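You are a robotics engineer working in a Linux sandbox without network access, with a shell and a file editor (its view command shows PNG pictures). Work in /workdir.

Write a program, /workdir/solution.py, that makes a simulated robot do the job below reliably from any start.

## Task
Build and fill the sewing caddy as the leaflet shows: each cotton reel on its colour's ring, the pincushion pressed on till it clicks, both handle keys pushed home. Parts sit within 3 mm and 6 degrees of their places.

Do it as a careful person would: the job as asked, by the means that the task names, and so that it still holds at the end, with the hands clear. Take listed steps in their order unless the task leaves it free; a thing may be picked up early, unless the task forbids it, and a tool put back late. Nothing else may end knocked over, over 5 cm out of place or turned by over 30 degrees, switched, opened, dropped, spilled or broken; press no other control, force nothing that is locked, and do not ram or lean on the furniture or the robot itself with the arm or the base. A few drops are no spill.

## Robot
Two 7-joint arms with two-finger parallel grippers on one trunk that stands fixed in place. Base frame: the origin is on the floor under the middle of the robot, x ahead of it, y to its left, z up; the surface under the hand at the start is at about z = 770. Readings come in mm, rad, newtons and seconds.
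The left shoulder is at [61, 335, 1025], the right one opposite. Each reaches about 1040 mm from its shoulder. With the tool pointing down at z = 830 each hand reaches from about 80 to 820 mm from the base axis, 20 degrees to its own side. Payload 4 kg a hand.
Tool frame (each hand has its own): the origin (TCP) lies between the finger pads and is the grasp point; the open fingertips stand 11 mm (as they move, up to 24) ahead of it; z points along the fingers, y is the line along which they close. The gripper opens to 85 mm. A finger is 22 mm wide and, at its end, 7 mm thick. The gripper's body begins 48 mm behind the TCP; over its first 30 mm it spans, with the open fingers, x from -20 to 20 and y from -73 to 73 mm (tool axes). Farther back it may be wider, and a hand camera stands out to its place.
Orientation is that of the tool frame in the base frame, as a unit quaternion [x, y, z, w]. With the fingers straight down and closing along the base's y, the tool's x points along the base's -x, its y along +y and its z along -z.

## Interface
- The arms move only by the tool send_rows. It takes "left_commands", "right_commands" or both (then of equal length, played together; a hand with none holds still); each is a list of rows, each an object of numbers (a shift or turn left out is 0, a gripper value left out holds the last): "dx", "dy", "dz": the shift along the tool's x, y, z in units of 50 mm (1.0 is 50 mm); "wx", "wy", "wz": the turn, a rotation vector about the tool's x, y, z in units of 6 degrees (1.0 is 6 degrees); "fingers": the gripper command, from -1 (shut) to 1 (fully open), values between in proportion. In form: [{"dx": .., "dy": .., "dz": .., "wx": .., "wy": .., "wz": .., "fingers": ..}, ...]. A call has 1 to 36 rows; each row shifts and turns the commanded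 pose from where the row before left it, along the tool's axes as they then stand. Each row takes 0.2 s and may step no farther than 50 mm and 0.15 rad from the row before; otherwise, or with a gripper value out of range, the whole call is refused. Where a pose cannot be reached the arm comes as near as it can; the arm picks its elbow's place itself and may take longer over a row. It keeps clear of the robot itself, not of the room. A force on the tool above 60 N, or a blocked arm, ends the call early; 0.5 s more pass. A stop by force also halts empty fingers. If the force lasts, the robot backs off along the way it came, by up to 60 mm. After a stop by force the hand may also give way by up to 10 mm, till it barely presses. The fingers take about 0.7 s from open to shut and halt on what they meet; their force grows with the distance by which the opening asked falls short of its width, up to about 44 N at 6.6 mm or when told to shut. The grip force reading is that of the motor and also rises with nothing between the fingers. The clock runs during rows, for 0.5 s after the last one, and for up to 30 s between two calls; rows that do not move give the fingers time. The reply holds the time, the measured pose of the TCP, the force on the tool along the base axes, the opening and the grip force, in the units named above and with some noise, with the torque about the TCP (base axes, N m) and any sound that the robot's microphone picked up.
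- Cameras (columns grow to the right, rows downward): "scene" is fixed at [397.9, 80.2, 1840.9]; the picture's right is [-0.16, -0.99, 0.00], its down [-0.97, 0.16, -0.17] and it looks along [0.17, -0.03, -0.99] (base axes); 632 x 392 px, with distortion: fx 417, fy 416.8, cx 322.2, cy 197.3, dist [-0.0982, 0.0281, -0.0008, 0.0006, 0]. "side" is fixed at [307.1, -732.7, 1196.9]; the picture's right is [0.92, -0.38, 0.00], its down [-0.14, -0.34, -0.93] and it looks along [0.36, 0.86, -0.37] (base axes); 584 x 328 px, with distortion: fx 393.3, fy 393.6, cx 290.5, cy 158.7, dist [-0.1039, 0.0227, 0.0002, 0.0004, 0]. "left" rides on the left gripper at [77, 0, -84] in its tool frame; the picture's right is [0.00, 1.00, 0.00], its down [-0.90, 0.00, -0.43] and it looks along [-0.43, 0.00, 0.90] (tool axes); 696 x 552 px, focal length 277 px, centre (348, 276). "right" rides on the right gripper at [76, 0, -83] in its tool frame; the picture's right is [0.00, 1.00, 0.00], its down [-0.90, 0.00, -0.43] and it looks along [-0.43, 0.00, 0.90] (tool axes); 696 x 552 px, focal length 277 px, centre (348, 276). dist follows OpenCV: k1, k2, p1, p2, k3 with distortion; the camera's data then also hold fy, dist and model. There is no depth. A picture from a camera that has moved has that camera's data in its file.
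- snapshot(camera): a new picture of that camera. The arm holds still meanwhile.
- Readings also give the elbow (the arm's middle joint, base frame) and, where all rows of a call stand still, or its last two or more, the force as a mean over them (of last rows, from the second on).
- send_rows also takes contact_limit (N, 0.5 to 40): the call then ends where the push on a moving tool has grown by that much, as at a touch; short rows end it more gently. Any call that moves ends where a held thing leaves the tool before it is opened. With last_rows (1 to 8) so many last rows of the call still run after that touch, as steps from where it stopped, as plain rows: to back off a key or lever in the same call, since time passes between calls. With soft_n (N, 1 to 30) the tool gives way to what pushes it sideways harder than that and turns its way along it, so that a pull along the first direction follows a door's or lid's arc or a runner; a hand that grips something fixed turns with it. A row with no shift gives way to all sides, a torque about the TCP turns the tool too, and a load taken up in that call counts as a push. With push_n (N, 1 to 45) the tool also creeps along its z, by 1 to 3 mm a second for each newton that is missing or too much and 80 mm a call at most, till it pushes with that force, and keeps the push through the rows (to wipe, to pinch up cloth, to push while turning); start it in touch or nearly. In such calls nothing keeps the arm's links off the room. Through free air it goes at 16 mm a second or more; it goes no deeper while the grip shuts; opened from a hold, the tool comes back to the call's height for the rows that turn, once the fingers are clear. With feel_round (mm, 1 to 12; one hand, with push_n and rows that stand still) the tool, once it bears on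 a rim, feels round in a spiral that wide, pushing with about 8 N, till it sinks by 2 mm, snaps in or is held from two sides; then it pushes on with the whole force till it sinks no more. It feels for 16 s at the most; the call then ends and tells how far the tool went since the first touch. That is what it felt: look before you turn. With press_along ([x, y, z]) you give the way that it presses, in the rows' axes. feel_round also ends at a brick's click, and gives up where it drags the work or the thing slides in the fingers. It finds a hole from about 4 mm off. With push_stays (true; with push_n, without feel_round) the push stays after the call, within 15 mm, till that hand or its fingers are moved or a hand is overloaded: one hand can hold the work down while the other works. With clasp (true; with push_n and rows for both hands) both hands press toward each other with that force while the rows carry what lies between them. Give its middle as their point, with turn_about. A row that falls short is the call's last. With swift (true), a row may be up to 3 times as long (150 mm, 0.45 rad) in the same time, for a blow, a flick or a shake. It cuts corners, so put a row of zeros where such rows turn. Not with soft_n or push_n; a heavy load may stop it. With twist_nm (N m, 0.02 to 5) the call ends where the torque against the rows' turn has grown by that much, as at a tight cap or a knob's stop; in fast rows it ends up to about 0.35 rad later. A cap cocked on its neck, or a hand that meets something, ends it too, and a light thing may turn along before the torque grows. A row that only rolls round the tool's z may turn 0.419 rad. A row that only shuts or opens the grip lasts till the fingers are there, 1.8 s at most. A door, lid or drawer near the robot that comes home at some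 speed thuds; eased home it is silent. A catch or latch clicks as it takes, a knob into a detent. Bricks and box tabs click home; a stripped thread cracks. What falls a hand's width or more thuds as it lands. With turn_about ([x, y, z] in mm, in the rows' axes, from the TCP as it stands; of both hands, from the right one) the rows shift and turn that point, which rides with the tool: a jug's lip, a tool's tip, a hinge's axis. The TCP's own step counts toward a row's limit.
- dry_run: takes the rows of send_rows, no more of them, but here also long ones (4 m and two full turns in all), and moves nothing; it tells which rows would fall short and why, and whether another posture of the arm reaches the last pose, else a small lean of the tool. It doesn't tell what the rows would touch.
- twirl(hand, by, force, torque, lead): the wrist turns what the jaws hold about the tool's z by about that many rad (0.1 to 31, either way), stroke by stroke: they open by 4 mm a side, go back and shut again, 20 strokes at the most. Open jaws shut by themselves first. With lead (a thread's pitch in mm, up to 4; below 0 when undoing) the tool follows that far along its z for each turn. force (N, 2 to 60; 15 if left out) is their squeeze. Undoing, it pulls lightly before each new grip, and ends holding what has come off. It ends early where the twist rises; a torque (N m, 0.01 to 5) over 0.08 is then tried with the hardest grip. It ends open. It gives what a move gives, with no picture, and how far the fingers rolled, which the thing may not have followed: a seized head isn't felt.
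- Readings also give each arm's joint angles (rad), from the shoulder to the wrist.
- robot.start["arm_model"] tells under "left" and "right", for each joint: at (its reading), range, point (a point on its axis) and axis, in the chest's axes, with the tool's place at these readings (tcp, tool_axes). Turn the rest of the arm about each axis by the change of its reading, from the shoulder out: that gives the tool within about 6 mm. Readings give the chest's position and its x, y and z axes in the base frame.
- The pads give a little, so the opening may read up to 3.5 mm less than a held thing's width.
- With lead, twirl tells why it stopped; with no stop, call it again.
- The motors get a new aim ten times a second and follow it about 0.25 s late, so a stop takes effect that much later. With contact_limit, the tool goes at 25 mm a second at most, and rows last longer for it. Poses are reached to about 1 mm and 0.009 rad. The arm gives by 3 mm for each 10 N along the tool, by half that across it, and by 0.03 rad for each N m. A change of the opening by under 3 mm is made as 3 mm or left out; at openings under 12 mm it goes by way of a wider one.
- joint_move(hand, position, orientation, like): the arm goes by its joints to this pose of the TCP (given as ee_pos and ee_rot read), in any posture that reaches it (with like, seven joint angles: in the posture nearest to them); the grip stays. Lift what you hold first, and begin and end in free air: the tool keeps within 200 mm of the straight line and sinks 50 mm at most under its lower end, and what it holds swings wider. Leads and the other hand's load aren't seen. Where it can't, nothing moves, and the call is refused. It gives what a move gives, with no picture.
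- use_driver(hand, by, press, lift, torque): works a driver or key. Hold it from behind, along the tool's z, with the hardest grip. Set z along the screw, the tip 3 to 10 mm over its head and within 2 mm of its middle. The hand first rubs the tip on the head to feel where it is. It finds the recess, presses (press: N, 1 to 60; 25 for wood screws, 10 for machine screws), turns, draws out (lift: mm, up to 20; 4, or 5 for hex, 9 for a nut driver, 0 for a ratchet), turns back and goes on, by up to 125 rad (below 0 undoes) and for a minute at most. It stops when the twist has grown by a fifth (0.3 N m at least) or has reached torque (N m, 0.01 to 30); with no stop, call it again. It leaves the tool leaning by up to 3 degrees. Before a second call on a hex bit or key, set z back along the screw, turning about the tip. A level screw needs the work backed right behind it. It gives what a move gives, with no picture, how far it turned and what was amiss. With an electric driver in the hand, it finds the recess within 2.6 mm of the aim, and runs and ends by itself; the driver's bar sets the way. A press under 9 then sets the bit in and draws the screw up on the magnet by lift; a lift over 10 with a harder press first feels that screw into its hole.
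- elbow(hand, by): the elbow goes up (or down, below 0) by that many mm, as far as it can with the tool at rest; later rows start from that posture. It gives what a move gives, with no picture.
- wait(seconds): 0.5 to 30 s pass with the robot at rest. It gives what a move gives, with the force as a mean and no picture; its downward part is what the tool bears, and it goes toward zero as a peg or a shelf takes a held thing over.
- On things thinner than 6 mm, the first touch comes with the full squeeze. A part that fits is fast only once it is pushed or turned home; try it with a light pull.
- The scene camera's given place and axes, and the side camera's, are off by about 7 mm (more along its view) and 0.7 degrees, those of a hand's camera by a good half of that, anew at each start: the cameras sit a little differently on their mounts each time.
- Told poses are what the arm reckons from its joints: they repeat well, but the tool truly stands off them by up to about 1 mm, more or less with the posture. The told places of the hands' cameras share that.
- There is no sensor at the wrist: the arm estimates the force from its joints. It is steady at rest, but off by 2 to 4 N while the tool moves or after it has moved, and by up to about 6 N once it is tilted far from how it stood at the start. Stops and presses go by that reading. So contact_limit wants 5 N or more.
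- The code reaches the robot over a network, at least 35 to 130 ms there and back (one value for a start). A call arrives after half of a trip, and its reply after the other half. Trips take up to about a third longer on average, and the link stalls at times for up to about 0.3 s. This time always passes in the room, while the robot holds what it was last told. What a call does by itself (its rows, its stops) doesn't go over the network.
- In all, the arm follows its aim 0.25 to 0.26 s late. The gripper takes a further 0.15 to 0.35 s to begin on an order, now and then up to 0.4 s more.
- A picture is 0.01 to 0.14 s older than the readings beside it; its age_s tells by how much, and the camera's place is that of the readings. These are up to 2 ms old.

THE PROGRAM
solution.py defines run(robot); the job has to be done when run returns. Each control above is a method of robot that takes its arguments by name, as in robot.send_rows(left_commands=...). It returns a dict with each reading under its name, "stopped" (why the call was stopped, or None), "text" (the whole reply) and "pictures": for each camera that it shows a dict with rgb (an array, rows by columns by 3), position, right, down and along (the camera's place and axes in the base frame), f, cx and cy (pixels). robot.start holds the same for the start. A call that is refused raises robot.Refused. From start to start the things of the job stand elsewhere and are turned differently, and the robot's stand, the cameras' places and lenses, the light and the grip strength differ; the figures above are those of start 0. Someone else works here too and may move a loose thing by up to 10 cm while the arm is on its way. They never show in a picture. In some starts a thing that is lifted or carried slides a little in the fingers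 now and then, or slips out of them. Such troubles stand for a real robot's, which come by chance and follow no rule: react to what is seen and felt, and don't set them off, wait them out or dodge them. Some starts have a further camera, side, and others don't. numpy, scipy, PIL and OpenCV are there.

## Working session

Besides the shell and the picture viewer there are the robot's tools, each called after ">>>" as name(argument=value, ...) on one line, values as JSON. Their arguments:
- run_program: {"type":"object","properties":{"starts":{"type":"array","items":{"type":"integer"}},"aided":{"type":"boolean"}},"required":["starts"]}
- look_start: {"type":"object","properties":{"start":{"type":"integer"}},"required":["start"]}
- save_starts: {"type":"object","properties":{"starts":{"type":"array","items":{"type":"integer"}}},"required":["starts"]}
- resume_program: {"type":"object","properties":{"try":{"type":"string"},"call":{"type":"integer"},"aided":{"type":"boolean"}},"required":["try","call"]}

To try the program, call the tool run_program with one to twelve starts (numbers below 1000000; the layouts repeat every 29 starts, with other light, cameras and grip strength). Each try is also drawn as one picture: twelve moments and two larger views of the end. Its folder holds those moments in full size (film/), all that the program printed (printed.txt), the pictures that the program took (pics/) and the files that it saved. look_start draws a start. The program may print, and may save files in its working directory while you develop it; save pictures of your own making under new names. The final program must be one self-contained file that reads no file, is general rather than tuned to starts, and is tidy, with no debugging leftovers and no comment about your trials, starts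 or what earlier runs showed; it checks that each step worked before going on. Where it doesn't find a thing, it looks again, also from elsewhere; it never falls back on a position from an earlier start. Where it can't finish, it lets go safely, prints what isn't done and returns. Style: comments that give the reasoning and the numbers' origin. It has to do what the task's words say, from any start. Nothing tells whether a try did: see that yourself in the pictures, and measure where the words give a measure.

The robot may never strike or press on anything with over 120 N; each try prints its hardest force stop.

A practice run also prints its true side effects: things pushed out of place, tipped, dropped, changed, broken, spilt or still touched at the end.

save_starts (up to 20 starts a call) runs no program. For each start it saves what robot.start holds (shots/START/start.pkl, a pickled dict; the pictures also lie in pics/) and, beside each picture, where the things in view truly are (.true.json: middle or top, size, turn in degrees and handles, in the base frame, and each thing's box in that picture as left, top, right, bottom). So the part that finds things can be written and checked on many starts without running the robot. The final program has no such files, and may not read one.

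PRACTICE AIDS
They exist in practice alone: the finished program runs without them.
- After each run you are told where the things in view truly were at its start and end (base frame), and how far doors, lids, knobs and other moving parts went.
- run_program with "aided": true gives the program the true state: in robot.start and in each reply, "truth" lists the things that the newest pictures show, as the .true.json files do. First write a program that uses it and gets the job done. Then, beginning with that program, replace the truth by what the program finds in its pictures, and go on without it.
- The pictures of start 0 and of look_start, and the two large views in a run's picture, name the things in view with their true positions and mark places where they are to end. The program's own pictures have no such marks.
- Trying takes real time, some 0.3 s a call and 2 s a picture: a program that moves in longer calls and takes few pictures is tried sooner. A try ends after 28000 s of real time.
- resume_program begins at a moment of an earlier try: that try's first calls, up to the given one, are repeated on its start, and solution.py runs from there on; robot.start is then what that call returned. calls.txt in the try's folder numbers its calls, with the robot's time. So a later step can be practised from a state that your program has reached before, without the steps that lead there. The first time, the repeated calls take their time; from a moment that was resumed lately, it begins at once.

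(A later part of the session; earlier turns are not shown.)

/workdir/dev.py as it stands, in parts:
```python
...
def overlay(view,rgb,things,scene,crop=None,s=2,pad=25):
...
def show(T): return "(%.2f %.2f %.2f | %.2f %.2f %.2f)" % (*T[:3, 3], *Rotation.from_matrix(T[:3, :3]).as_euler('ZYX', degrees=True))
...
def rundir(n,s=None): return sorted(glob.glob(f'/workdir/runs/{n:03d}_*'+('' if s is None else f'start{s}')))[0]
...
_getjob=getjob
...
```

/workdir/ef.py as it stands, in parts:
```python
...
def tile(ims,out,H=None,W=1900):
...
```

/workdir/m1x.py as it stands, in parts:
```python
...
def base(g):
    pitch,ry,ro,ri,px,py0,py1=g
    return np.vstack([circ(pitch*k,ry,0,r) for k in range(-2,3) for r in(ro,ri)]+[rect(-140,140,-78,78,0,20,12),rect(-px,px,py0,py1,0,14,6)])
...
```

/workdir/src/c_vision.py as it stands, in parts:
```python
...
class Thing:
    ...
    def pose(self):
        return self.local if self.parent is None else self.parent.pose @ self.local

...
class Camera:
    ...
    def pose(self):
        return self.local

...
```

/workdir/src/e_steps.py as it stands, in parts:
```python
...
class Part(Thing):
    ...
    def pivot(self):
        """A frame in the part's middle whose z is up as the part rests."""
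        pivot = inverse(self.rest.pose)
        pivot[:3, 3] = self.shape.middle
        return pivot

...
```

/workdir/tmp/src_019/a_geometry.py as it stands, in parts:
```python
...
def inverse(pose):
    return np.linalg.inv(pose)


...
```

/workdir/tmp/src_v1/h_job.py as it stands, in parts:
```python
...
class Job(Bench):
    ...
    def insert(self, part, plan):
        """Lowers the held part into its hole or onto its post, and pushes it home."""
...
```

View /workdir/runs/019_start90/film.png

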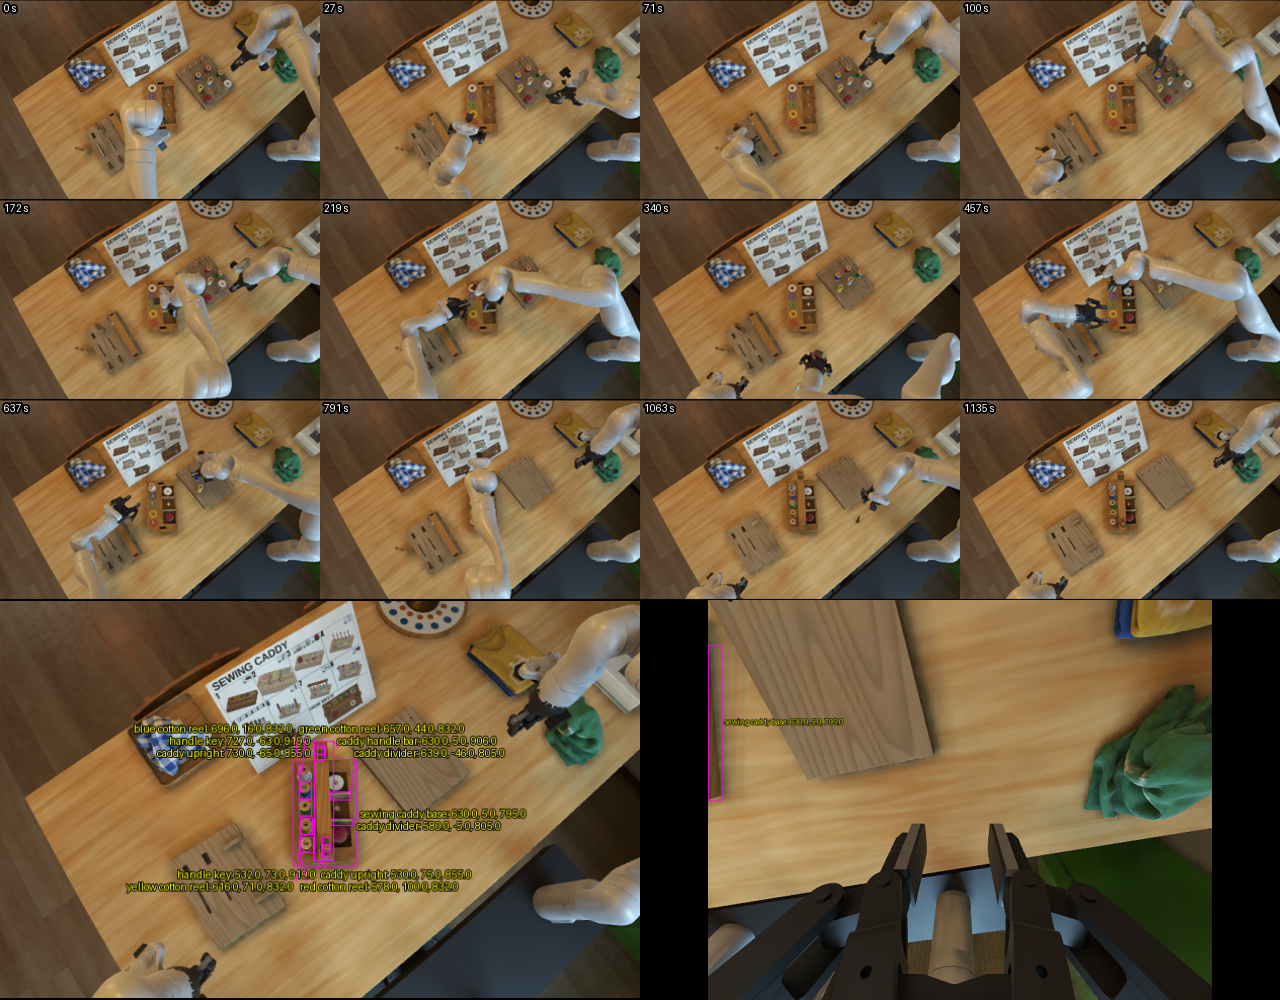

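>>> run_program(starts=[2905,6125,10940,35794,72509,116039,225544,292941,435013,585872,783015,966673])

```text
start 2905: the program ran to its end; ended at 852 s after 525 calls; force stops 0; side effects: none; picture: runs/020_start2905/film.png
truly, at the start (base frame, mm): sewing caddy base middle [562.0, 130.0, 795.0], turned -58.0 degrees; caddy divider middle [656.0, 508.0, 802.0], turned -105.0 degrees; caddy upright middle [743.0, 484.0, 851.0], turned -105.0 degrees; handle key middle [571.0, 531.0, 803.0], turned -15.0 degrees; caddy divider middle [640.0, 450.0, 802.0], turned -105.0 degrees; caddy upright middle [727.0, 426.0, 851.0], turned -105.0 degrees; handle key middle [555.0, 473.0, 803.0], turned -15.0 degrees; caddy handle bar middle [624.0, 373.0, 812.0], turned -15.0 degrees; spool pin middle [659.0, -86.0, 817.0], turned -90.0 degrees; red cotton reel middle [593.0, -206.0, 820.0], turned -90.0 degrees; spool pin middle [658.0, -128.0, 817.0], turned -90.0 degrees; yellow cotton reel middle [533.0, -98.0, 820.0], turned -90.0 degrees; spool pin middle [658.0, -170.0, 817.0], turned -90.0 degrees; green cotton reel middle [533.0, -242.0, 820.0], turned -90.0 degrees; spool pin middle [658.0, -212.0, 817.0], turned -90.0 degrees; blue cotton reel middle [593.0, -134.0, 820.0], turned -90.0 degrees
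truly, at the end (base frame, mm): sewing caddy base middle [562.0, 130.0, 795.0], turned -58.0 degrees; caddy divider middle [512.0, 141.0, 805.0], turned -58.0 degrees; caddy upright middle [498.0, 234.0, 855.0], turned -58.0 degrees; handle key middle [499.0, 232.0, 919.0], turned 122.0 degrees; caddy divider middle [550.0, 80.0, 805.0], turned -58.0 degrees; caddy upright middle [626.0, 26.0, 855.0], turned -58.0 degrees; handle key middle [624.0, 29.0, 920.0], turned -58.0 degrees; caddy handle bar middle [562.0, 130.0, 906.0], turned -59.0 degrees; spool pin middle [652.0, 73.0, 824.0], turned -78.0 degrees; red cotton reel middle [551.0, 237.0, 832.0], turned -94.0 degrees; spool pin middle [627.0, 114.0, 824.0], turned -68.0 degrees; yellow cotton reel middle [576.0, 195.0, 832.0], turned -69.0 degrees; spool pin middle [602.0, 154.0, 824.0], turned -48.0 degrees; green cotton reel middle [601.0, 154.0, 832.0], turned -84.0 degrees; spool pin middle [577.0, 195.0, 824.0], turned -78.0 degrees; blue cotton reel middle [628.0, 113.0, 832.0], turned -57.0 degrees
Trouble: the upright missed its seat
The caddy is built and filled.

start 6125: the program ran to its end; ended at 827 s after 498 calls; force stops 0; side effects: none; picture: runs/020_start6125/film.png
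truly, at the start (base frame, mm): sewing caddy base middle [555.0, 61.0, 795.0], turned 17.0 degrees; caddy divider middle [685.0, 434.0, 802.0], turned -107.0 degrees; caddy upright middle [771.0, 407.0, 851.0], turned -107.0 degrees; handle key middle [601.0, 460.0, 803.0], turned -17.0 degrees; caddy divider middle [668.0, 377.0, 802.0], turned -107.0 degrees; caddy upright middle [754.0, 350.0, 851.0], turned -107.0 degrees; handle key middle [584.0, 403.0, 803.0], turned -17.0 degrees; caddy handle bar middle [649.0, 301.0, 812.0], turned -17.0 degrees; spool pin middle [748.0, -175.0, 817.0], turned -84.0 degrees; red cotton reel middle [696.0, -300.0, 820.0], turned -84.0 degrees; spool pin middle [753.0, -216.0, 817.0], turned -84.0 degrees; yellow cotton reel middle [625.0, -199.0, 820.0], turned -84.0 degrees; spool pin middle [757.0, -258.0, 817.0], turned -84.0 degrees; green cotton reel middle [640.0, -342.0, 820.0], turned -84.0 degrees; spool pin middle [761.0, -300.0, 817.0], turned -84.0 degrees; blue cotton reel middle [689.0, -229.0, 820.0], turned -84.0 degrees
truly, at the end (base frame, mm): sewing caddy base middle [555.0, 61.0, 795.0], turned 17.0 degrees; caddy divider middle [531.0, 16.0, 805.0], turned -164.0 degrees; caddy upright middle [438.0, 27.0, 855.0], turned -163.0 degrees; handle key middle [440.0, 27.0, 919.0], turned -163.0 degrees; caddy divider middle [600.0, 37.0, 805.0], turned -163.0 degrees; caddy upright middle [672.0, 96.0, 855.0], turned -163.0 degrees; handle key middle [669.0, 95.0, 919.0], turned 17.0 degrees; caddy handle bar middle [555.0, 61.0, 906.0], turned 16.0 degrees; spool pin middle [634.0, 134.0, 824.0], turned -64.0 degrees; red cotton reel middle [450.0, 81.0, 832.0], turned -44.0 degrees; spool pin middle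 [588.0, 120.0, 824.0], turned -54.0 degrees; yellow cotton reel middle [496.0, 94.0, 832.0], turned -54.0 degrees; spool pin middle [542.0, 107.0, 825.0], turned -42.0 degrees; green cotton reel middle [542.0, 108.0, 832.0], turned -33.0 degrees; spool pin middle [496.0, 93.0, 824.0], turned -67.0 degrees; blue cotton reel middle [588.0, 120.0, 832.0], turned -68.0 degrees
The caddy is built and filled.

start 10940: the program ran to its end; ended at 1119 s after 609 calls; force stops 0; side effects: none; picture: runs/020_start10940/film.png
truly, at the start (base frame, mm): sewing caddy base middle [677.0, 107.0, 795.0], turned 152.0 degrees; caddy divider middle [679.0, 506.0, 802.0], turned -90.0 degrees; caddy upright middle [667.0, 565.0, 845.0], turned 85.0 degrees; handle key middle [591.0, 506.0, 803.0], turned 0.0 degrees; caddy divider middle [680.0, 446.0, 802.0], turned -90.0 degrees; caddy upright middle [770.0, 447.0, 851.0], turned -90.0 degrees; handle key middle [592.0, 446.0, 803.0], turned 0.0 degrees; caddy handle bar middle [685.0, 368.0, 812.0], turned 0.0 degrees; spool pin middle [655.0, -87.0, 817.0], turned -65.0 degrees; red cotton reel middle [646.0, -223.0, 820.0], turned -65.0 degrees; spool pin middle [672.0, -125.0, 817.0], turned -65.0 degrees; yellow cotton reel middle [546.0, -151.0, 820.0], turned -65.0 degrees; spool pin middle [690.0, -163.0, 817.0], turned -65.0 degrees; green cotton reel middle [607.0, -281.0, 820.0], turned -65.0 degrees; spool pin middle [708.0, -201.0, 817.0], turned -65.0 degrees; blue cotton reel middle [616.0, -158.0, 820.0], turned -65.0 degrees
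truly, at the end (base frame, mm): sewing caddy base middle [677.0, 107.0, 795.0], turned 152.0 degrees; caddy divider middle [727.0, 122.0, 805.0], turned 152.0 degrees; caddy upright middle [785.0, 50.0, 855.0], turned -28.0 degrees; handle key middle [782.0, 51.0, 919.0], turned -28.0 degrees; caddy divider middle [662.0, 156.0, 805.0], turned -28.0 degrees; caddy upright middle [570.0, 165.0, 855.0], turned -28.0 degrees; handle key middle [572.0, 164.0, 919.0], turned 152.0 degrees; caddy handle bar middle [677.0, 107.0, 906.0], turned -28.0 degrees; spool pin middle [571.0, 111.0, 824.0], turned -48.0 degrees; red cotton reel middle [739.0, 20.0, 832.0], turned -78.0 degrees; spool pin middle [613.0, 88.0, 824.0], turned -48.0 degrees; yellow cotton reel middle [697.0, 44.0, 832.0], turned -48.0 degrees; spool pin middle [655.0, 65.0, 825.0], turned -45.0 degrees; green cotton reel middle [654.0, 65.0, 832.0], turned -77.0 degrees; spool pin middle [698.0, 43.0, 824.0], turned -48.0 degrees; blue cotton reel middle [612.0, 89.0, 832.0], turned -48.0 degrees
Trouble: the pincushion slipped out of the left hand
Trouble: the pincushion slipped out of the right hand
The caddy is built and filled.

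start 35794: the program ran to its end; ended at 871 s after 524 calls; force stops 0; side effects: none; picture: runs/020_start35794/film.png
truly, at the start (base frame, mm): sewing caddy base middle [550.0, 33.0, 795.0], turned 51.0 degrees; caddy divider middle [611.0, 402.0, 802.0], turned -92.0 degrees; caddy upright middle [701.0, 399.0, 851.0], turned -92.0 degrees; handle key middle [523.0, 405.0, 803.0], turned -2.0 degrees; caddy divider middle [609.0, 342.0, 802.0], turned -92.0 degrees; caddy upright middle [699.0, 339.0, 851.0], turned -92.0 degrees; handle key middle [521.0, 345.0, 803.0], turned -2.0 degrees; caddy handle bar middle [611.0, 264.0, 812.0], turned -2.0 degrees; spool pin middle [774.0, -205.0, 817.0], turned -100.0 degrees; red cotton reel middle [690.0, -313.0, 820.0], turned -100.0 degrees; spool pin middle [767.0, -247.0, 817.0], turned -100.0 degrees; yellow cotton reel middle [648.0, -196.0, 820.0], turned -100.0 degrees; spool pin middle [760.0, -288.0, 817.0], turned -100.0 degrees; green cotton reel middle [625.0, -338.0, 820.0], turned -100.0 degrees; spool pin middle [753.0, -329.0, 817.0], turned -100.0 degrees; blue cotton reel middle [702.0, -242.0, 820.0], turned -100.0 degrees
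truly, at the end (base frame, mm): sewing caddy base middle [550.0, 34.0, 795.0], turned 51.0 degrees; caddy divider middle [556.0, -17.0, 805.0], turned -129.0 degrees; caddy upright middle [474.0, -62.0, 855.0], turned -129.0 degrees; handle key middle [476.0, -61.0, 919.0], turned -129.0 degrees; caddy divider middle [601.0, 39.0, 805.0], turned -129.0 degrees; caddy upright middle [626.0, 129.0, 855.0], turned -129.0 degrees; handle key middle [625.0, 126.0, 919.0], turned 52.0 degrees; caddy handle bar middle [550.0, 33.0, 906.0], turned 52.0 degrees; spool pin middle [573.0, 138.0, 824.0], turned -68.0 degrees; red cotton reel middle [454.0, -12.0, 832.0], turned -59.0 degrees; spool pin middle [544.0, 101.0, 825.0], turned -69.0 degrees; yellow cotton reel middle [483.0, 25.0, 832.0], turned -68.0 degrees; spool pin middle [513.0, 63.0, 824.0], turned -60.0 degrees; green cotton reel middle [514.0, 62.0, 832.0], turned -60.0 degrees; spool pin middle [483.0, 25.0, 824.0], turned -60.0 degrees; blue cotton reel middle [544.0, 102.0, 832.0], turned -67.0 degrees
Trouble: the ribbon spool isn't where it was
The caddy is built and filled.

start 72509: the program ran to its end; ended at 834 s after 515 calls; force stops 0; side effects: none; picture: runs/020_start72509/film.png
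truly, at the start (base frame, mm): sewing caddy base middle [643.0, -19.0, 795.0], turned -14.0 degrees; caddy divider middle [629.0, 382.0, 802.0], turned -92.0 degrees; caddy upright middle [619.0, 479.0, 845.0], turned 154.0 degrees; handle key middle [541.0, 385.0, 803.0], turned -2.0 degrees; caddy divider middle [627.0, 322.0, 802.0], turned -92.0 degrees; caddy upright middle [717.0, 319.0, 851.0], turned -92.0 degrees; handle key middle [539.0, 325.0, 803.0], turned -2.0 degrees; caddy handle bar middle [629.0, 244.0, 812.0], turned -2.0 degrees; spool pin middle [760.0, -196.0, 817.0], turned -90.0 degrees; red cotton reel middle [695.0, -316.0, 820.0], turned -90.0 degrees; spool pin middle [760.0, -238.0, 817.0], turned -90.0 degrees; yellow cotton reel middle [635.0, -208.0, 820.0], turned -90.0 degrees; spool pin middle [760.0, -280.0, 817.0], turned -90.0 degrees; green cotton reel middle [635.0, -352.0, 820.0], turned -90.0 degrees; spool pin middle [760.0, -322.0, 817.0], turned -90.0 degrees; blue cotton reel middle [695.0, -244.0, 820.0], turned -90.0 degrees
truly, at the end (base frame, mm): sewing caddy base middle [643.0, -19.0, 795.0], turned -14.0 degrees; caddy divider middle [598.0, -45.0, 805.0], turned 166.0 degrees; caddy upright middle [524.0, 12.0, 855.0], turned -14.0 degrees; handle key middle [526.0, 11.0, 920.0], turned 166.0 degrees; caddy divider middle [669.0, -63.0, 805.0], turned 166.0 degrees; caddy upright middle [761.0, -49.0, 855.0], turned 166.0 degrees; handle key middle [759.0, -48.0, 919.0], turned -14.0 degrees; caddy handle bar middle [643.0, -18.0, 906.0], turned -14.0 degrees; spool pin middle [747.0, 3.0, 824.0], turned -79.0 degrees; red cotton reel middle [561.0, 51.0, 832.0], turned -54.0 degrees; spool pin middle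 [701.0, 15.0, 824.0], turned -75.0 degrees; yellow cotton reel middle [608.0, 40.0, 832.0], turned -71.0 degrees; spool pin middle [655.0, 27.0, 825.0], turned -75.0 degrees; green cotton reel middle [656.0, 27.0, 832.0], turned -54.0 degrees; spool pin middle [608.0, 39.0, 824.0], turned -54.0 degrees; blue cotton reel middle [700.0, 15.0, 832.0], turned -75.0 degrees
The caddy is built and filled.

start 116039: the program ran to its end; ended at 1621 s after 866 calls; force stops 0; side effects: none; picture: runs/020_start116039/film.png
truly, at the start (base frame, mm): sewing caddy base middle [560.0, 13.0, 795.0], turned 78.0 degrees; caddy divider middle [660.0, 391.0, 802.0], turned -82.0 degrees; caddy upright middle [634.0, 476.0, 845.0], turned 108.0 degrees; handle key middle [573.0, 379.0, 803.0], turned 8.0 degrees; caddy divider middle [668.0, 331.0, 802.0], turned -82.0 degrees; caddy upright middle [758.0, 344.0, 851.0], turned -82.0 degrees; handle key middle [581.0, 319.0, 803.0], turned 8.0 degrees; caddy handle bar middle [684.0, 255.0, 812.0], turned 8.0 degrees; spool pin middle [773.0, -190.0, 817.0], turned -91.0 degrees; red cotton reel middle [706.0, -309.0, 820.0], turned -91.0 degrees; spool pin middle [772.0, -232.0, 817.0], turned -91.0 degrees; yellow cotton reel middle [648.0, -200.0, 820.0], turned -91.0 degrees; spool pin middle [771.0, -274.0, 817.0], turned -91.0 degrees; green cotton reel middle [645.0, -344.0, 820.0], turned -91.0 degrees; spool pin middle [771.0, -316.0, 817.0], turned -91.0 degrees; blue cotton reel middle [707.0, -237.0, 820.0], turned -91.0 degrees
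truly, at the end (base frame, mm): sewing caddy base middle [560.0, 12.0, 795.0], turned 78.0 degrees; caddy divider middle [589.0, -31.0, 805.0], turned -102.0 degrees; caddy upright middle [535.0, -107.0, 855.0], turned 79.0 degrees; handle key middle [535.0, -105.0, 919.0], turned -101.0 degrees; caddy divider middle [603.0, 40.0, 805.0], turned -102.0 degrees; caddy upright middle [585.0, 132.0, 855.0], turned -102.0 degrees; handle key middle [585.0, 128.0, 919.0], turned 78.0 degrees; caddy handle bar middle [560.0, 12.0, 906.0], turned -102.0 degrees; spool pin middle [534.0, 116.0, 824.0], turned -57.0 degrees; red cotton reel middle [496.0, -72.0, 832.0], turned -62.0 degrees; spool pin middle [524.0, 69.0, 824.0], turned -62.0 degrees; yellow cotton reel middle [504.0, -25.0, 832.0], turned -65.0 degrees; spool pin middle [515.0, 21.0, 825.0], turned -63.0 degrees; green cotton reel middle [515.0, 21.0, 832.0], turned -51.0 degrees; spool pin middle [505.0, -25.0, 824.0], turned -61.0 degrees; blue cotton reel middle [524.0, 68.0, 832.0], turned -64.0 degrees
Trouble: the thimble slipped out of the right hand
Trouble: no hand can take the thimble as it lies
Trouble: no hand can take the thimble as it lies
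Trouble: no hand can take the thimble as it lies
Trouble: the pincushion met something over its seat
Trouble: the pincushion met something over its seat
Trouble: the pincushion met something over its seat
Trouble: the pincushion met something over its seat
Trouble: the pincushion met something over its seat
Trouble: the pincushion met something over its seat
Trouble: the pincushion met something over its seat
Trouble: the pincushion met something over its seat
Trouble: the pincushion met something over its seat
Trouble: the pincushion met something over its seat
Trouble: the pincushion isn't where it was
Trouble: the pincushion met something over its seat
Trouble: the pincushion met something over its seat
Trouble: the pincushion met something over its seat
Trouble: the pincushion met something over its seat
Trouble: the pincushion met something over its seat
Trouble: the pincushion met something over its seat
Trouble: the pincushion met something over its seat
Trouble: the pincushion met something over its seat
Trouble: the pin has slid in the fingers
Trouble: the pin has slid in the fingers
Trouble: the reel isn't where it was
Trouble: the upright missed its seat
Not done: thimble

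start 225544: the program ran to its end; ended at 879 s after 527 calls; force stops 0; side effects: none; picture: runs/020_start225544/film.png
truly, at the start (base frame, mm): sewing caddy base middle [563.0, 12.0, 795.0], turned 69.0 degrees; caddy divider middle [655.0, 400.0, 802.0], turned -90.0 degrees; caddy upright middle [761.0, 449.0, 845.0], turned -107.0 degrees; handle key middle [567.0, 400.0, 803.0], turned 0.0 degrees; caddy divider middle [655.0, 340.0, 802.0], turned -90.0 degrees; caddy upright middle [745.0, 340.0, 851.0], turned -90.0 degrees; handle key middle [567.0, 340.0, 803.0], turned 0.0 degrees; caddy handle bar middle [660.0, 262.0, 812.0], turned 0.0 degrees; spool pin middle [687.0, -197.0, 817.0], turned -84.0 degrees; red cotton reel middle [635.0, -323.0, 820.0], turned -84.0 degrees; spool pin middle [692.0, -239.0, 817.0], turned -84.0 degrees; yellow cotton reel middle [564.0, -222.0, 820.0], turned -84.0 degrees; spool pin middle [696.0, -281.0, 817.0], turned -84.0 degrees; green cotton reel middle [579.0, -365.0, 820.0], turned -84.0 degrees; spool pin middle [701.0, -322.0, 817.0], turned -84.0 degrees; blue cotton reel middle [628.0, -252.0, 820.0], turned -84.0 degrees
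truly, at the end (base frame, mm): sewing caddy base middle [563.0, 13.0, 795.0], turned 69.0 degrees; caddy divider middle [585.0, -34.0, 805.0], turned -111.0 degrees; caddy upright middle [520.0, -101.0, 855.0], turned -110.0 degrees; handle key middle [520.0, -99.0, 919.0], turned -110.0 degrees; caddy divider middle [610.0, 33.0, 805.0], turned -110.0 degrees; caddy upright middle [607.0, 127.0, 855.0], turned -111.0 degrees; handle key middle [605.0, 124.0, 919.0], turned 69.0 degrees; caddy handle bar middle [563.0, 12.0, 906.0], turned -111.0 degrees; spool pin middle [554.0, 119.0, 824.0], turned -61.0 degrees; red cotton reel middle [485.0, -59.0, 832.0], turned -50.0 degrees; spool pin middle [536.0, 74.0, 824.0], turned -32.0 degrees; yellow cotton reel middle [503.0, -15.0, 832.0], turned -63.0 degrees; spool pin middle [519.0, 29.0, 825.0], turned -53.0 degrees; green cotton reel middle [520.0, 30.0, 832.0], turned -39.0 degrees; spool pin middle [502.0, -15.0, 824.0], turned -40.0 degrees; blue cotton reel middle [537.0, 74.0, 832.0], turned -62.0 degrees
The caddy is built and filled.

start 292941: the program ran to its end; ended at 1061 s after 577 calls; force stops 0; side effects: none; picture: runs/020_start292941/film.png
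truly, at the start (base frame, mm): sewing caddy base middle [570.0, -45.0, 795.0], turned -73.0 degrees; caddy divider middle [655.0, 300.0, 802.0], turned -90.0 degrees; caddy upright middle [713.0, 349.0, 845.0], turned 32.0 degrees; handle key middle [567.0, 300.0, 803.0], turned 0.0 degrees; caddy divider middle [655.0, 240.0, 802.0], turned -90.0 degrees; caddy upright middle [799.0, 226.0, 845.0], turned 10.0 degrees; handle key middle [567.0, 240.0, 803.0], turned 0.0 degrees; caddy handle bar middle [660.0, 162.0, 812.0], turned 0.0 degrees; spool pin middle [739.0, -300.0, 817.0], turned -104.0 degrees; red cotton reel middle [648.0, -401.0, 820.0], turned -104.0 degrees; spool pin middle [729.0, -341.0, 817.0], turned -104.0 degrees; yellow cotton reel middle [615.0, -282.0, 820.0], turned -104.0 degrees; spool pin middle [720.0, -382.0, 817.0], turned -104.0 degrees; green cotton reel middle [581.0, -422.0, 820.0], turned -104.0 degrees; spool pin middle [710.0, -422.0, 817.0], turned -104.0 degrees; blue cotton reel middle [665.0, -331.0, 820.0], turned -104.0 degrees
truly, at the end (base frame, mm): sewing caddy base middle [570.0, -45.0, 795.0], turned -73.0 degrees; caddy divider middle [525.0, -21.0, 805.0], turned -73.0 degrees; caddy upright middle [606.0, -162.0, 855.0], turned -73.0 degrees; handle key middle [536.0, 70.0, 920.0], turned 107.0 degrees; caddy divider middle [546.0, -90.0, 805.0], turned -73.0 degrees; caddy upright middle [535.0, 72.0, 855.0], turned -73.0 degrees; handle key middle [604.0, -159.0, 919.0], turned -73.0 degrees; caddy handle bar middle [570.0, -45.0, 906.0], turned -73.0 degrees; spool pin middle [643.0, -123.0, 824.0], turned -92.0 degrees; red cotton reel middle [587.0, 61.0, 832.0], turned -45.0 degrees; spool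 pin middle [629.0, -77.0, 824.0], turned -74.0 degrees; yellow cotton reel middle [601.0, 15.0, 832.0], turned -52.0 degrees; spool pin middle [615.0, -32.0, 825.0], turned -159.0 degrees; green cotton reel middle [614.0, -32.0, 832.0], turned -33.0 degrees; spool pin middle [602.0, 15.0, 824.0], turned -64.0 degrees; blue cotton reel middle [629.0, -78.0, 832.0], turned -51.0 degrees
Trouble: the pin slipped out of the right hand
Trouble: the reel slipped out of the right hand
Trouble: the reel slipped out of the right hand
The caddy is built and filled.

start 435013: the program ran to its end; ended at 822 s after 512 calls; force stops 0; side effects: none; picture: runs/020_start435013/film.png
truly, at the start (base frame, mm): sewing caddy base middle [639.0, -5.0, 795.0], turned 72.0 degrees; caddy divider middle [637.0, 362.0, 802.0], turned -92.0 degrees; caddy upright middle [650.0, 438.0, 845.0], turned 69.0 degrees; handle key middle [549.0, 365.0, 803.0], turned -2.0 degrees; caddy divider middle [635.0, 302.0, 802.0], turned -92.0 degrees; caddy upright middle [725.0, 299.0, 851.0], turned -92.0 degrees; handle key middle [547.0, 305.0, 803.0], turned -2.0 degrees; caddy handle bar middle [637.0, 224.0, 812.0], turned -2.0 degrees; spool pin middle [701.0, -246.0, 817.0], turned -79.0 degrees; red cotton reel middle [661.0, -376.0, 820.0], turned -79.0 degrees; spool pin middle [710.0, -287.0, 817.0], turned -79.0 degrees; yellow cotton reel middle [581.0, -282.0, 820.0], turned -79.0 degrees; spool pin middle [718.0, -328.0, 817.0], turned -79.0 degrees; green cotton reel middle [609.0, -423.0, 820.0], turned -79.0 degrees; spool pin middle [726.0, -369.0, 817.0], turned -79.0 degrees; blue cotton reel middle [647.0, -305.0, 820.0], turned -79.0 degrees
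truly, at the end (base frame, mm): sewing caddy base middle [639.0, -5.0, 795.0], turned 72.0 degrees; caddy divider middle [663.0, -51.0, 805.0], turned -107.0 degrees; caddy upright middle [601.0, -121.0, 855.0], turned 72.0 degrees; handle key middle [602.0, -119.0, 919.0], turned -108.0 degrees; caddy divider middle [685.0, 18.0, 805.0], turned -108.0 degrees; caddy upright middle [677.0, 111.0, 855.0], turned -108.0 degrees; handle key middle [676.0, 108.0, 920.0], turned 72.0 degrees; caddy handle bar middle [639.0, -6.0, 906.0], turned 72.0 degrees; spool pin middle [624.0, 101.0, 824.0], turned -48.0 degrees; red cotton reel middle [565.0, -81.0, 832.0], turned -49.0 degrees; spool pin middle [609.0, 55.0, 825.0], turned -48.0 degrees; yellow cotton reel middle [580.0, -36.0, 832.0], turned -46.0 degrees; spool pin middle [594.0, 9.0, 824.0], turned -48.0 degrees; green cotton reel middle [595.0, 10.0, 832.0], turned -39.0 degrees; spool pin middle [580.0, -36.0, 824.0], turned -48.0 degrees; blue cotton reel middle [609.0, 56.0, 832.0], turned -40.0 degrees
The caddy is built and filled.

start 585872: the program ran to its end; ended at 902 s after 544 calls; force stops 0; side effects: none; picture: runs/020_start585872/film.png
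truly, at the start (base frame, mm): sewing caddy base middle [693.0, -95.0, 795.0], turned -173.0 degrees; caddy divider middle [679.0, 291.0, 802.0], turned -103.0 degrees; caddy upright middle [709.0, 407.0, 845.0], turned -14.0 degrees; handle key middle [593.0, 310.0, 803.0], turned -13.0 degrees; caddy divider middle [665.0, 232.0, 802.0], turned -103.0 degrees; caddy upright middle [753.0, 212.0, 851.0], turned -103.0 degrees; handle key middle [579.0, 252.0, 803.0], turned -13.0 degrees; caddy handle bar middle [653.0, 155.0, 812.0], turned -13.0 degrees; spool pin middle [669.0, -266.0, 817.0], turned -78.0 degrees; red cotton reel middle [630.0, -396.0, 820.0], turned -78.0 degrees; spool pin middle [677.0, -307.0, 817.0], turned -78.0 degrees; yellow cotton reel middle [549.0, -303.0, 820.0], turned -78.0 degrees; spool pin middle [686.0, -348.0, 817.0], turned -78.0 degrees; green cotton reel middle [579.0, -444.0, 820.0], turned -78.0 degrees; spool pin middle [695.0, -389.0, 817.0], turned -78.0 degrees; blue cotton reel middle [615.0, -326.0, 820.0], turned -78.0 degrees
truly, at the end (base frame, mm): sewing caddy base middle [693.0, -95.0, 795.0], turned -173.0 degrees; caddy divider middle [725.0, -54.0, 805.0], turned -173.0 degrees; caddy upright middle [815.0, -81.0, 855.0], turned 7.0 degrees; handle key middle [811.0, -81.0, 919.0], turned 7.0 degrees; caddy divider middle [653.0, -63.0, 805.0], turned -173.0 degrees; caddy upright middle [572.0, -109.0, 855.0], turned -173.0 degrees; handle key middle [574.0, -109.0, 919.0], turned -173.0 degrees; caddy handle bar middle [693.0, -95.0, 906.0], turned 6.0 degrees; spool pin middle [603.0, -153.0, 824.0], turned -63.0 degrees; red cotton reel middle [794.0, -130.0, 832.0], turned -92.0 degrees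; spool pin middle [651.0, -147.0, 824.0], turned -63.0 degrees; yellow cotton reel middle [748.0, -135.0, 832.0], turned -12.0 degrees; spool pin middle [699.0, -142.0, 824.0], turned -63.0 degrees; green cotton reel middle [698.0, -141.0, 832.0], turned -54.0 degrees; spool pin middle [747.0, -136.0, 825.0], turned -54.0 degrees; blue cotton reel middle [652.0, -148.0, 832.0], turned -63.0 degrees
The caddy is built and filled.

start 783015: the program ran to its end; ended at 954 s after 562 calls; force stops 0; side effects: none; picture: runs/020_start783015/film.png
truly, at the start (base frame, mm): sewing caddy base middle [679.0, 84.0, 795.0], turned 69.0 degrees; caddy divider middle [681.0, 481.0, 802.0], turned -101.0 degrees; caddy upright middle [770.0, 465.0, 851.0], turned -101.0 degrees; handle key middle [595.0, 497.0, 803.0], turned -11.0 degrees; caddy divider middle [670.0, 422.0, 802.0], turned -101.0 degrees; caddy upright middle [758.0, 406.0, 851.0], turned -101.0 degrees; handle key middle [584.0, 438.0, 803.0], turned -11.0 degrees; caddy handle bar middle [661.0, 345.0, 812.0], turned -11.0 degrees; spool pin middle [680.0, -124.0, 817.0], turned -89.0 degrees; red cotton reel middle [617.0, -245.0, 820.0], turned -89.0 degrees; spool pin middle [680.0, -166.0, 817.0], turned -89.0 degrees; yellow cotton reel middle [555.0, -138.0, 820.0], turned -89.0 degrees; spool pin middle [681.0, -208.0, 817.0], turned -89.0 degrees; green cotton reel middle [558.0, -282.0, 820.0], turned -89.0 degrees; spool pin middle [682.0, -250.0, 817.0], turned -89.0 degrees; blue cotton reel middle [616.0, -173.0, 820.0], turned -89.0 degrees
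truly, at the end (base frame, mm): sewing caddy base middle [679.0, 84.0, 795.0], turned 69.0 degrees; caddy divider middle [700.0, 37.0, 805.0], turned -112.0 degrees; caddy upright middle [635.0, -30.0, 855.0], turned -111.0 degrees; handle key middle [636.0, -28.0, 919.0], turned -111.0 degrees; caddy divider middle [726.0, 105.0, 805.0], turned -111.0 degrees; caddy upright middle [723.0, 198.0, 855.0], turned -111.0 degrees; handle key middle [722.0, 194.0, 920.0], turned 69.0 degrees; caddy handle bar middle [679.0, 83.0, 906.0], turned -111.0 degrees; spool pin middle [670.0, 191.0, 824.0], turned -91.0 degrees; red cotton reel middle [602.0, 12.0, 832.0], turned -73.0 degrees; spool pin middle [653.0, 146.0, 824.0], turned -92.0 degrees; yellow cotton reel middle [617.0, 57.0, 832.0], turned -41.0 degrees; spool pin middle [635.0, 101.0, 825.0], turned -62.0 degrees; green cotton reel middle [634.0, 100.0, 832.0], turned -11.0 degrees; spool pin middle [618.0, 56.0, 824.0], turned -62.0 degrees; blue cotton reel middle [653.0, 146.0, 832.0], turned -40.0 degrees
Trouble: the pin won't go home
The caddy is built and filled.

start 966673: the program ran to its end; ended at 856 s after 530 calls; force stops 0; side effects: none; picture: runs/020_start966673/film.png
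truly, at the start (base frame, mm): sewing caddy base middle [612.0, -4.0, 795.0], turned -10.0 degrees; caddy divider middle [665.0, 389.0, 802.0], turned -90.0 degrees; caddy upright middle [624.0, 450.0, 845.0], turned 73.0 degrees; handle key middle [577.0, 389.0, 803.0], turned 0.0 degrees; caddy divider middle [665.0, 329.0, 802.0], turned -90.0 degrees; caddy upright middle [529.0, 362.0, 845.0], turned 174.0 degrees; handle key middle [577.0, 329.0, 803.0], turned 0.0 degrees; caddy handle bar middle [670.0, 251.0, 812.0], turned 0.0 degrees; spool pin middle [648.0, -187.0, 817.0], turned -84.0 degrees; red cotton reel middle [596.0, -313.0, 820.0], turned -84.0 degrees; spool pin middle [652.0, -229.0, 817.0], turned -84.0 degrees; yellow cotton reel middle [525.0, -213.0, 820.0], turned -84.0 degrees; spool pin middle [657.0, -270.0, 817.0], turned -84.0 degrees; green cotton reel middle [541.0, -356.0, 820.0], turned -84.0 degrees; spool pin middle [662.0, -312.0, 817.0], turned -84.0 degrees; blue cotton reel middle [588.0, -242.0, 820.0], turned -84.0 degrees
truly, at the end (base frame, mm): sewing caddy base middle [612.0, -4.0, 795.0], turned -10.0 degrees; caddy divider middle [571.0, -33.0, 805.0], turned 170.0 degrees; caddy upright middle [732.0, -24.0, 855.0], turned -10.0 degrees; handle key middle [493.0, 17.0, 919.0], turned 171.0 degrees; caddy divider middle [641.0, -46.0, 805.0], turned 170.0 degrees; caddy upright middle [491.0, 17.0, 855.0], turned -9.0 degrees; handle key middle [729.0, -24.0, 920.0], turned -10.0 degrees; caddy handle bar middle [612.0, -4.0, 906.0], turned -10.0 degrees; spool pin middle [715.0, 26.0, 825.0], turned -121.0 degrees; red cotton reel middle [525.0, 59.0, 832.0], turned -50.0 degrees; spool pin middle [667.0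, 35.0, 824.0], turned -60.0 degrees; yellow cotton reel middle [573.0, 51.0, 832.0], turned -62.0 degrees; spool pin middle [620.0, 43.0, 824.0], turned -92.0 degrees; green cotton reel middle [619.0, 43.0, 832.0], turned -49.0 degrees; spool pin middle [572.0, 51.0, 824.0], turned -34.0 degrees; blue cotton reel middle [667.0, 35.0, 832.0], turned -42.0 degrees
The caddy is built and filled.
```

```bash
cd /workdir; D=$(ls -d runs/020_*start116039); grep -n "SPOT\|TROUBLE\|=====\|DRAG\|blocker\|^plan" $D/log.txt | awk '/===== thimble/{f=1} f' | cut -c1-150 | head -22; n=$(grep -B8 -m1 "^SPOT" $D/log.txt | grep "^   view" | head -1); grep -n "^   view\|^SPOT" $D/log.txt | grep -B3 -m1 SPOT; ls $D/s0[2-5]*.pkl | xargs -n1 basename | tr '\n' ' '
```

```text
147:===== thimble
148:plan thimble right tilt 10 w 19 cost 0.0 head 9 
164:TROUBLE the thimble slipped out of the right hand call 112
181:SPOT thimble 12.5 0.69/168 (603.23 -57.02 799.27 | 56.12 -0.00 -0.00) 1 None
182:blocker None
183:DRAG thimble [-12.26 -10.28   0.  ]
201:SPOT thimble 11.8 0.65/164 (602.37 -57.44 799.20 | 56.13 -0.01 -0.00) 1 None
202:blocker None
203:DRAG thimble [-18.39 -15.43   0.  ]
225:SPOT thimble 12.5 0.69/165 (601.25 -59.04 799.43 | 56.02 -3.66 -0.41) 1 None
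226:blocker None
227:DRAG thimble [ -8.   -13.86   0.  ]
249:SPOT thimble 13.3 0.69/165 (600.24 -60.26 799.29 | 57.40 -0.00 0.00) 1 None
250:blocker None
251:DRAG thimble None
252:TROUBLE no hand can take the thimble as it lies call 153
253:===== thimble
271:SPOT thimble 11.5 0.68/166 (599.99 -59.86 799.01 | 57.02 -0.01 0.00) 1 None
272:blocker None
273:DRAG thimble None
274:TROUBLE no hand can take the thimble as it lies call 161
275:===== thimble
166:   view 34 right
168:   view 35 right
171:   view 36 right
181:SPOT thimble 12.5 0.69/168 (603.23 -57.02 799.27 | 56.12 -0.00 -0.00) 1 None
s020.pkl s021.pkl s022.pkl s024.pkl s026.pkl s027.pkl s028.pkl s030.pkl s032.pkl s033.pkl s034.pkl s037.pkl s040.pkl s043.pkl s046.pkl s049.pkl s052.pkl s053.pkl s054.pkl s056.pkl s058.pkl 
```

```bash
cd /workdir; cat > tmp/u8.py <<'EOF'
import sys; sys.path.insert(0,'/workdir')
import dev
from dev import *
D=rundir(20,116039);ims=[]
for n in (34,43):
    j,V,p=dev._getjob(D,n);p.known=True
    print(show(inverse(j.base.pose)@p.pose@p.pivot()))
    ims+=[overlay(v,v.rgb,[p],j.things,s=3,pad=55) for v in V]
tile(ims,'tmp/o2.png',W=1400)
EOF
python3 tmp/u8.py; sed -n 183,196p runs/020_*start116039/log.txt | grep -v "view" | cut -c1-200; sed -n 203,220p runs/020_*start116039/log.txt | grep -v "view" | cut -c1-200
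```

```text
(-59.90 -58.73 -7.41 | -21.37 -0.02 0.06)
(-63.72 -56.51 -7.38 | -20.09 -0.02 0.06)
DRAG thimble [-12.26 -10.28   0.  ]
   . 120 r 10  [599.3 -59.5 850.6] err [-0.3 -0.4 -0.2] 0.29 F [-0.8  1.2  1.2] w 0.0 25.2 room 95 elb 22 q [ 0.4  0.8 -0.1  1.4  0.1  0.8  0. ] t 231.3 378 
   . 121 r 23 {'contact_limit': 6} [599.6 -59.4 834.4] err [ 0.  -0.3  6.6] 0.28 F [-1.5  0.6  3.2] w 0.0 25.1 room 86 elb 22 q [ 0.4  0.8 -0.1  1.4  0.1  0.8  0. ] t 235.9 383 ['stopped in row 20 (ri
   . 122 r 7 {'contact_limit': 12} [583.2 -72.5 833.9] err [-0.5  0.3 -0.5] 0.00 F [-1.3  0.7  1.3] w 0.0 25.0 room 77 elb 23 q [ 0.4  0.7 -0.1  1.5  0.1  0.7  0. ] t 237.9 385 
   . 123 r 3  [583.  -72.1 860.1] err [-0.2  0.4  1.2] 0.00 F [-1.5  1.8  2.3] w 0.0 25.0 room 90 elb 22 q [ 0.4  0.7 -0.1  1.5  0.1  0.8  0. ] t 239.1 387 
   . 124 r 10  [ 569.1 -192.3  951.6] err [ 0.1 -0.6 -0.1] 0.18 F [-2.   1.7  1.1] w 0.0 25.1 room 78 elb 124 q [-0.5  0.7 -0.8  1.6 -0.1  0.8  1.3] t 241.7 389 
   . 125 r 0 {'elbow': 124} [ 569.  -191.3  950.6]  F [-2.1  0.1  2.2] w 0.0 24.9 room 78 elb 69 q [-0.3  0.6 -0.4  1.6 -0.4  0.9  1.5] t 243.2 391 
   . 127 r 12  [567.7 -73.  999.5] err [ 0.8 -0.3 -0. ] 0.40 F [-0.3  0.4  2.2] w 0.0 25.5 room 53 elb 1 q [ 0.5  0.7  0.   1.1 -0.   1.4  0. ] t 246.3 394 
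   . 129 r 11  [477.1   0.3 951.7] err [ 0.6  0.2 -0. ] 0.50 F [ 1.2  1.5 -0.4] w 0.0 25.0 room 78 elb 63 q [ 1.3  0.6  0.5  1.6  0.3  0.9 -1.5] t 249.3 399 
   spot thimble 0.45/79 2.6 gap -6.5 False False True 0 lean None (597.65 -59.93 797.60 | 4.09 11.18 6.97)
   spot thimble 0.50/79 3.7 gap -7.3 False False True 0 lean None (597.63 -60.21 796.92 | -1.22 14.15 4.99)
DRAG thimble [-18.39 -15.43   0.  ]
   . 131 r 11  [598.1 -61.2 850.1] err [-0.6 -1.7 -0.6] 0.53 F [-0.9  0.5  2.2] w 0.0 24.9 room 97 elb 33 q [ 0.4  0.8 -0.2  1.4  0.1  0.8 -0. ] t 282.1 488 
   . 132 r 23 {'contact_limit': 6} [598.3 -59.5 834.6] err [-0.4  0.   6.9] 0.35 F [-1.   0.2  3.1] w 0.0 24.8 room 86 elb 31 q [ 0.4  0.8 -0.2  1.4  0.1  0.8 -0.1] t 286.8 493 ['stopped in row 20 (ri
   . 133 r 11 {'contact_limit': 12} [575.  -79.4 834.4] err [ 0.6  0.2 -0.2] 0.00 F [0.  1.6 0.8] w 0.0 25.1 room 73 elb 32 q [ 0.4  0.7 -0.2  1.5  0.1  0.7 -0. ] t 289.6 496 
   . 134 r 3  [575.1 -79.7 860.1] err [ 0.1 -0.3  0.7] 0.00 F [-1.4  1.7  1.4] w 0.0 25.1 room 86 elb 32 q [ 0.3  0.7 -0.2  1.5  0.1  0.8 -0. ] t 290.8 497 
   . 135 r 10  [ 568.7 -192.8  951.7] err [ 0.6 -0.7 -0. ] 0.24 F [-3.3  1.6 -0.1] w 0.0 25.0 room 77 elb 139 q [-0.5  0.7 -0.8  1.6 -0.   0.8  1.2] t 293.4 500 
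   . 136 r 0 {'elbow': 139} [ 568.7 -192.2  951.1]  F [-1.   1.2  1.9] w 0.0 25.2 room 78 elb 65 q [-0.3  0.6 -0.4  1.6 -0.4  0.9  1.5] t 295.1 501 
   . 138 r 12  [566.2 -73.  999.5] err [ 0.1  0.1 -0. ] 0.27 F [ 0.  -0.5  2.3] w 0.0 24.3 room 53 elb 2 q [ 0.5  0.7  0.1  1.1 -0.   1.4  0. ] t 298.3 505 
   . 140 r 12  [475.5  -0.6 951.9] err [-0.2 -0.3  0.2] 0.34 F [0.9 0.4 0.2] w 0.0 24.7 room 78 elb 66 q [ 1.3  0.6  0.5  1.6  0.3  0.9 -1.5] t 301.4 509 
   spot thimble 0.42/80 2.7 gap -0.8 True False True 0  None (598.10 -62.30 801.40 | -0.00 -0.00 0.00)
   spot thimble 0.47/79 3.0 gap -6.4 False False True 0 lean None (596.66 -62.35 797.56 | 3.82 12.14 4.23)
   spot thimble 0.42/103 2.4 gap -8.5 False False True 0 lean None (600.60 -55.88 796.69 | 10.56 25.33 -0.03)
   spot thimble 0.63/168 11.5 gap -0.4 True False True 1  None (601.10 -59.27 799.44 | 57.78 -0.02 0.00)
   spot thimble 0.68/165 12.3 gap -0.7 True False True 1 lean None (601.30 -59.10 799.39 | 56.43 -3.59 -0.25)
   spot thimble 0.69/165 12.5 gap -0.9 True False True 1 lean None (601.33 -59.14 799.27 | 57.46 -3.70 0.71)
```

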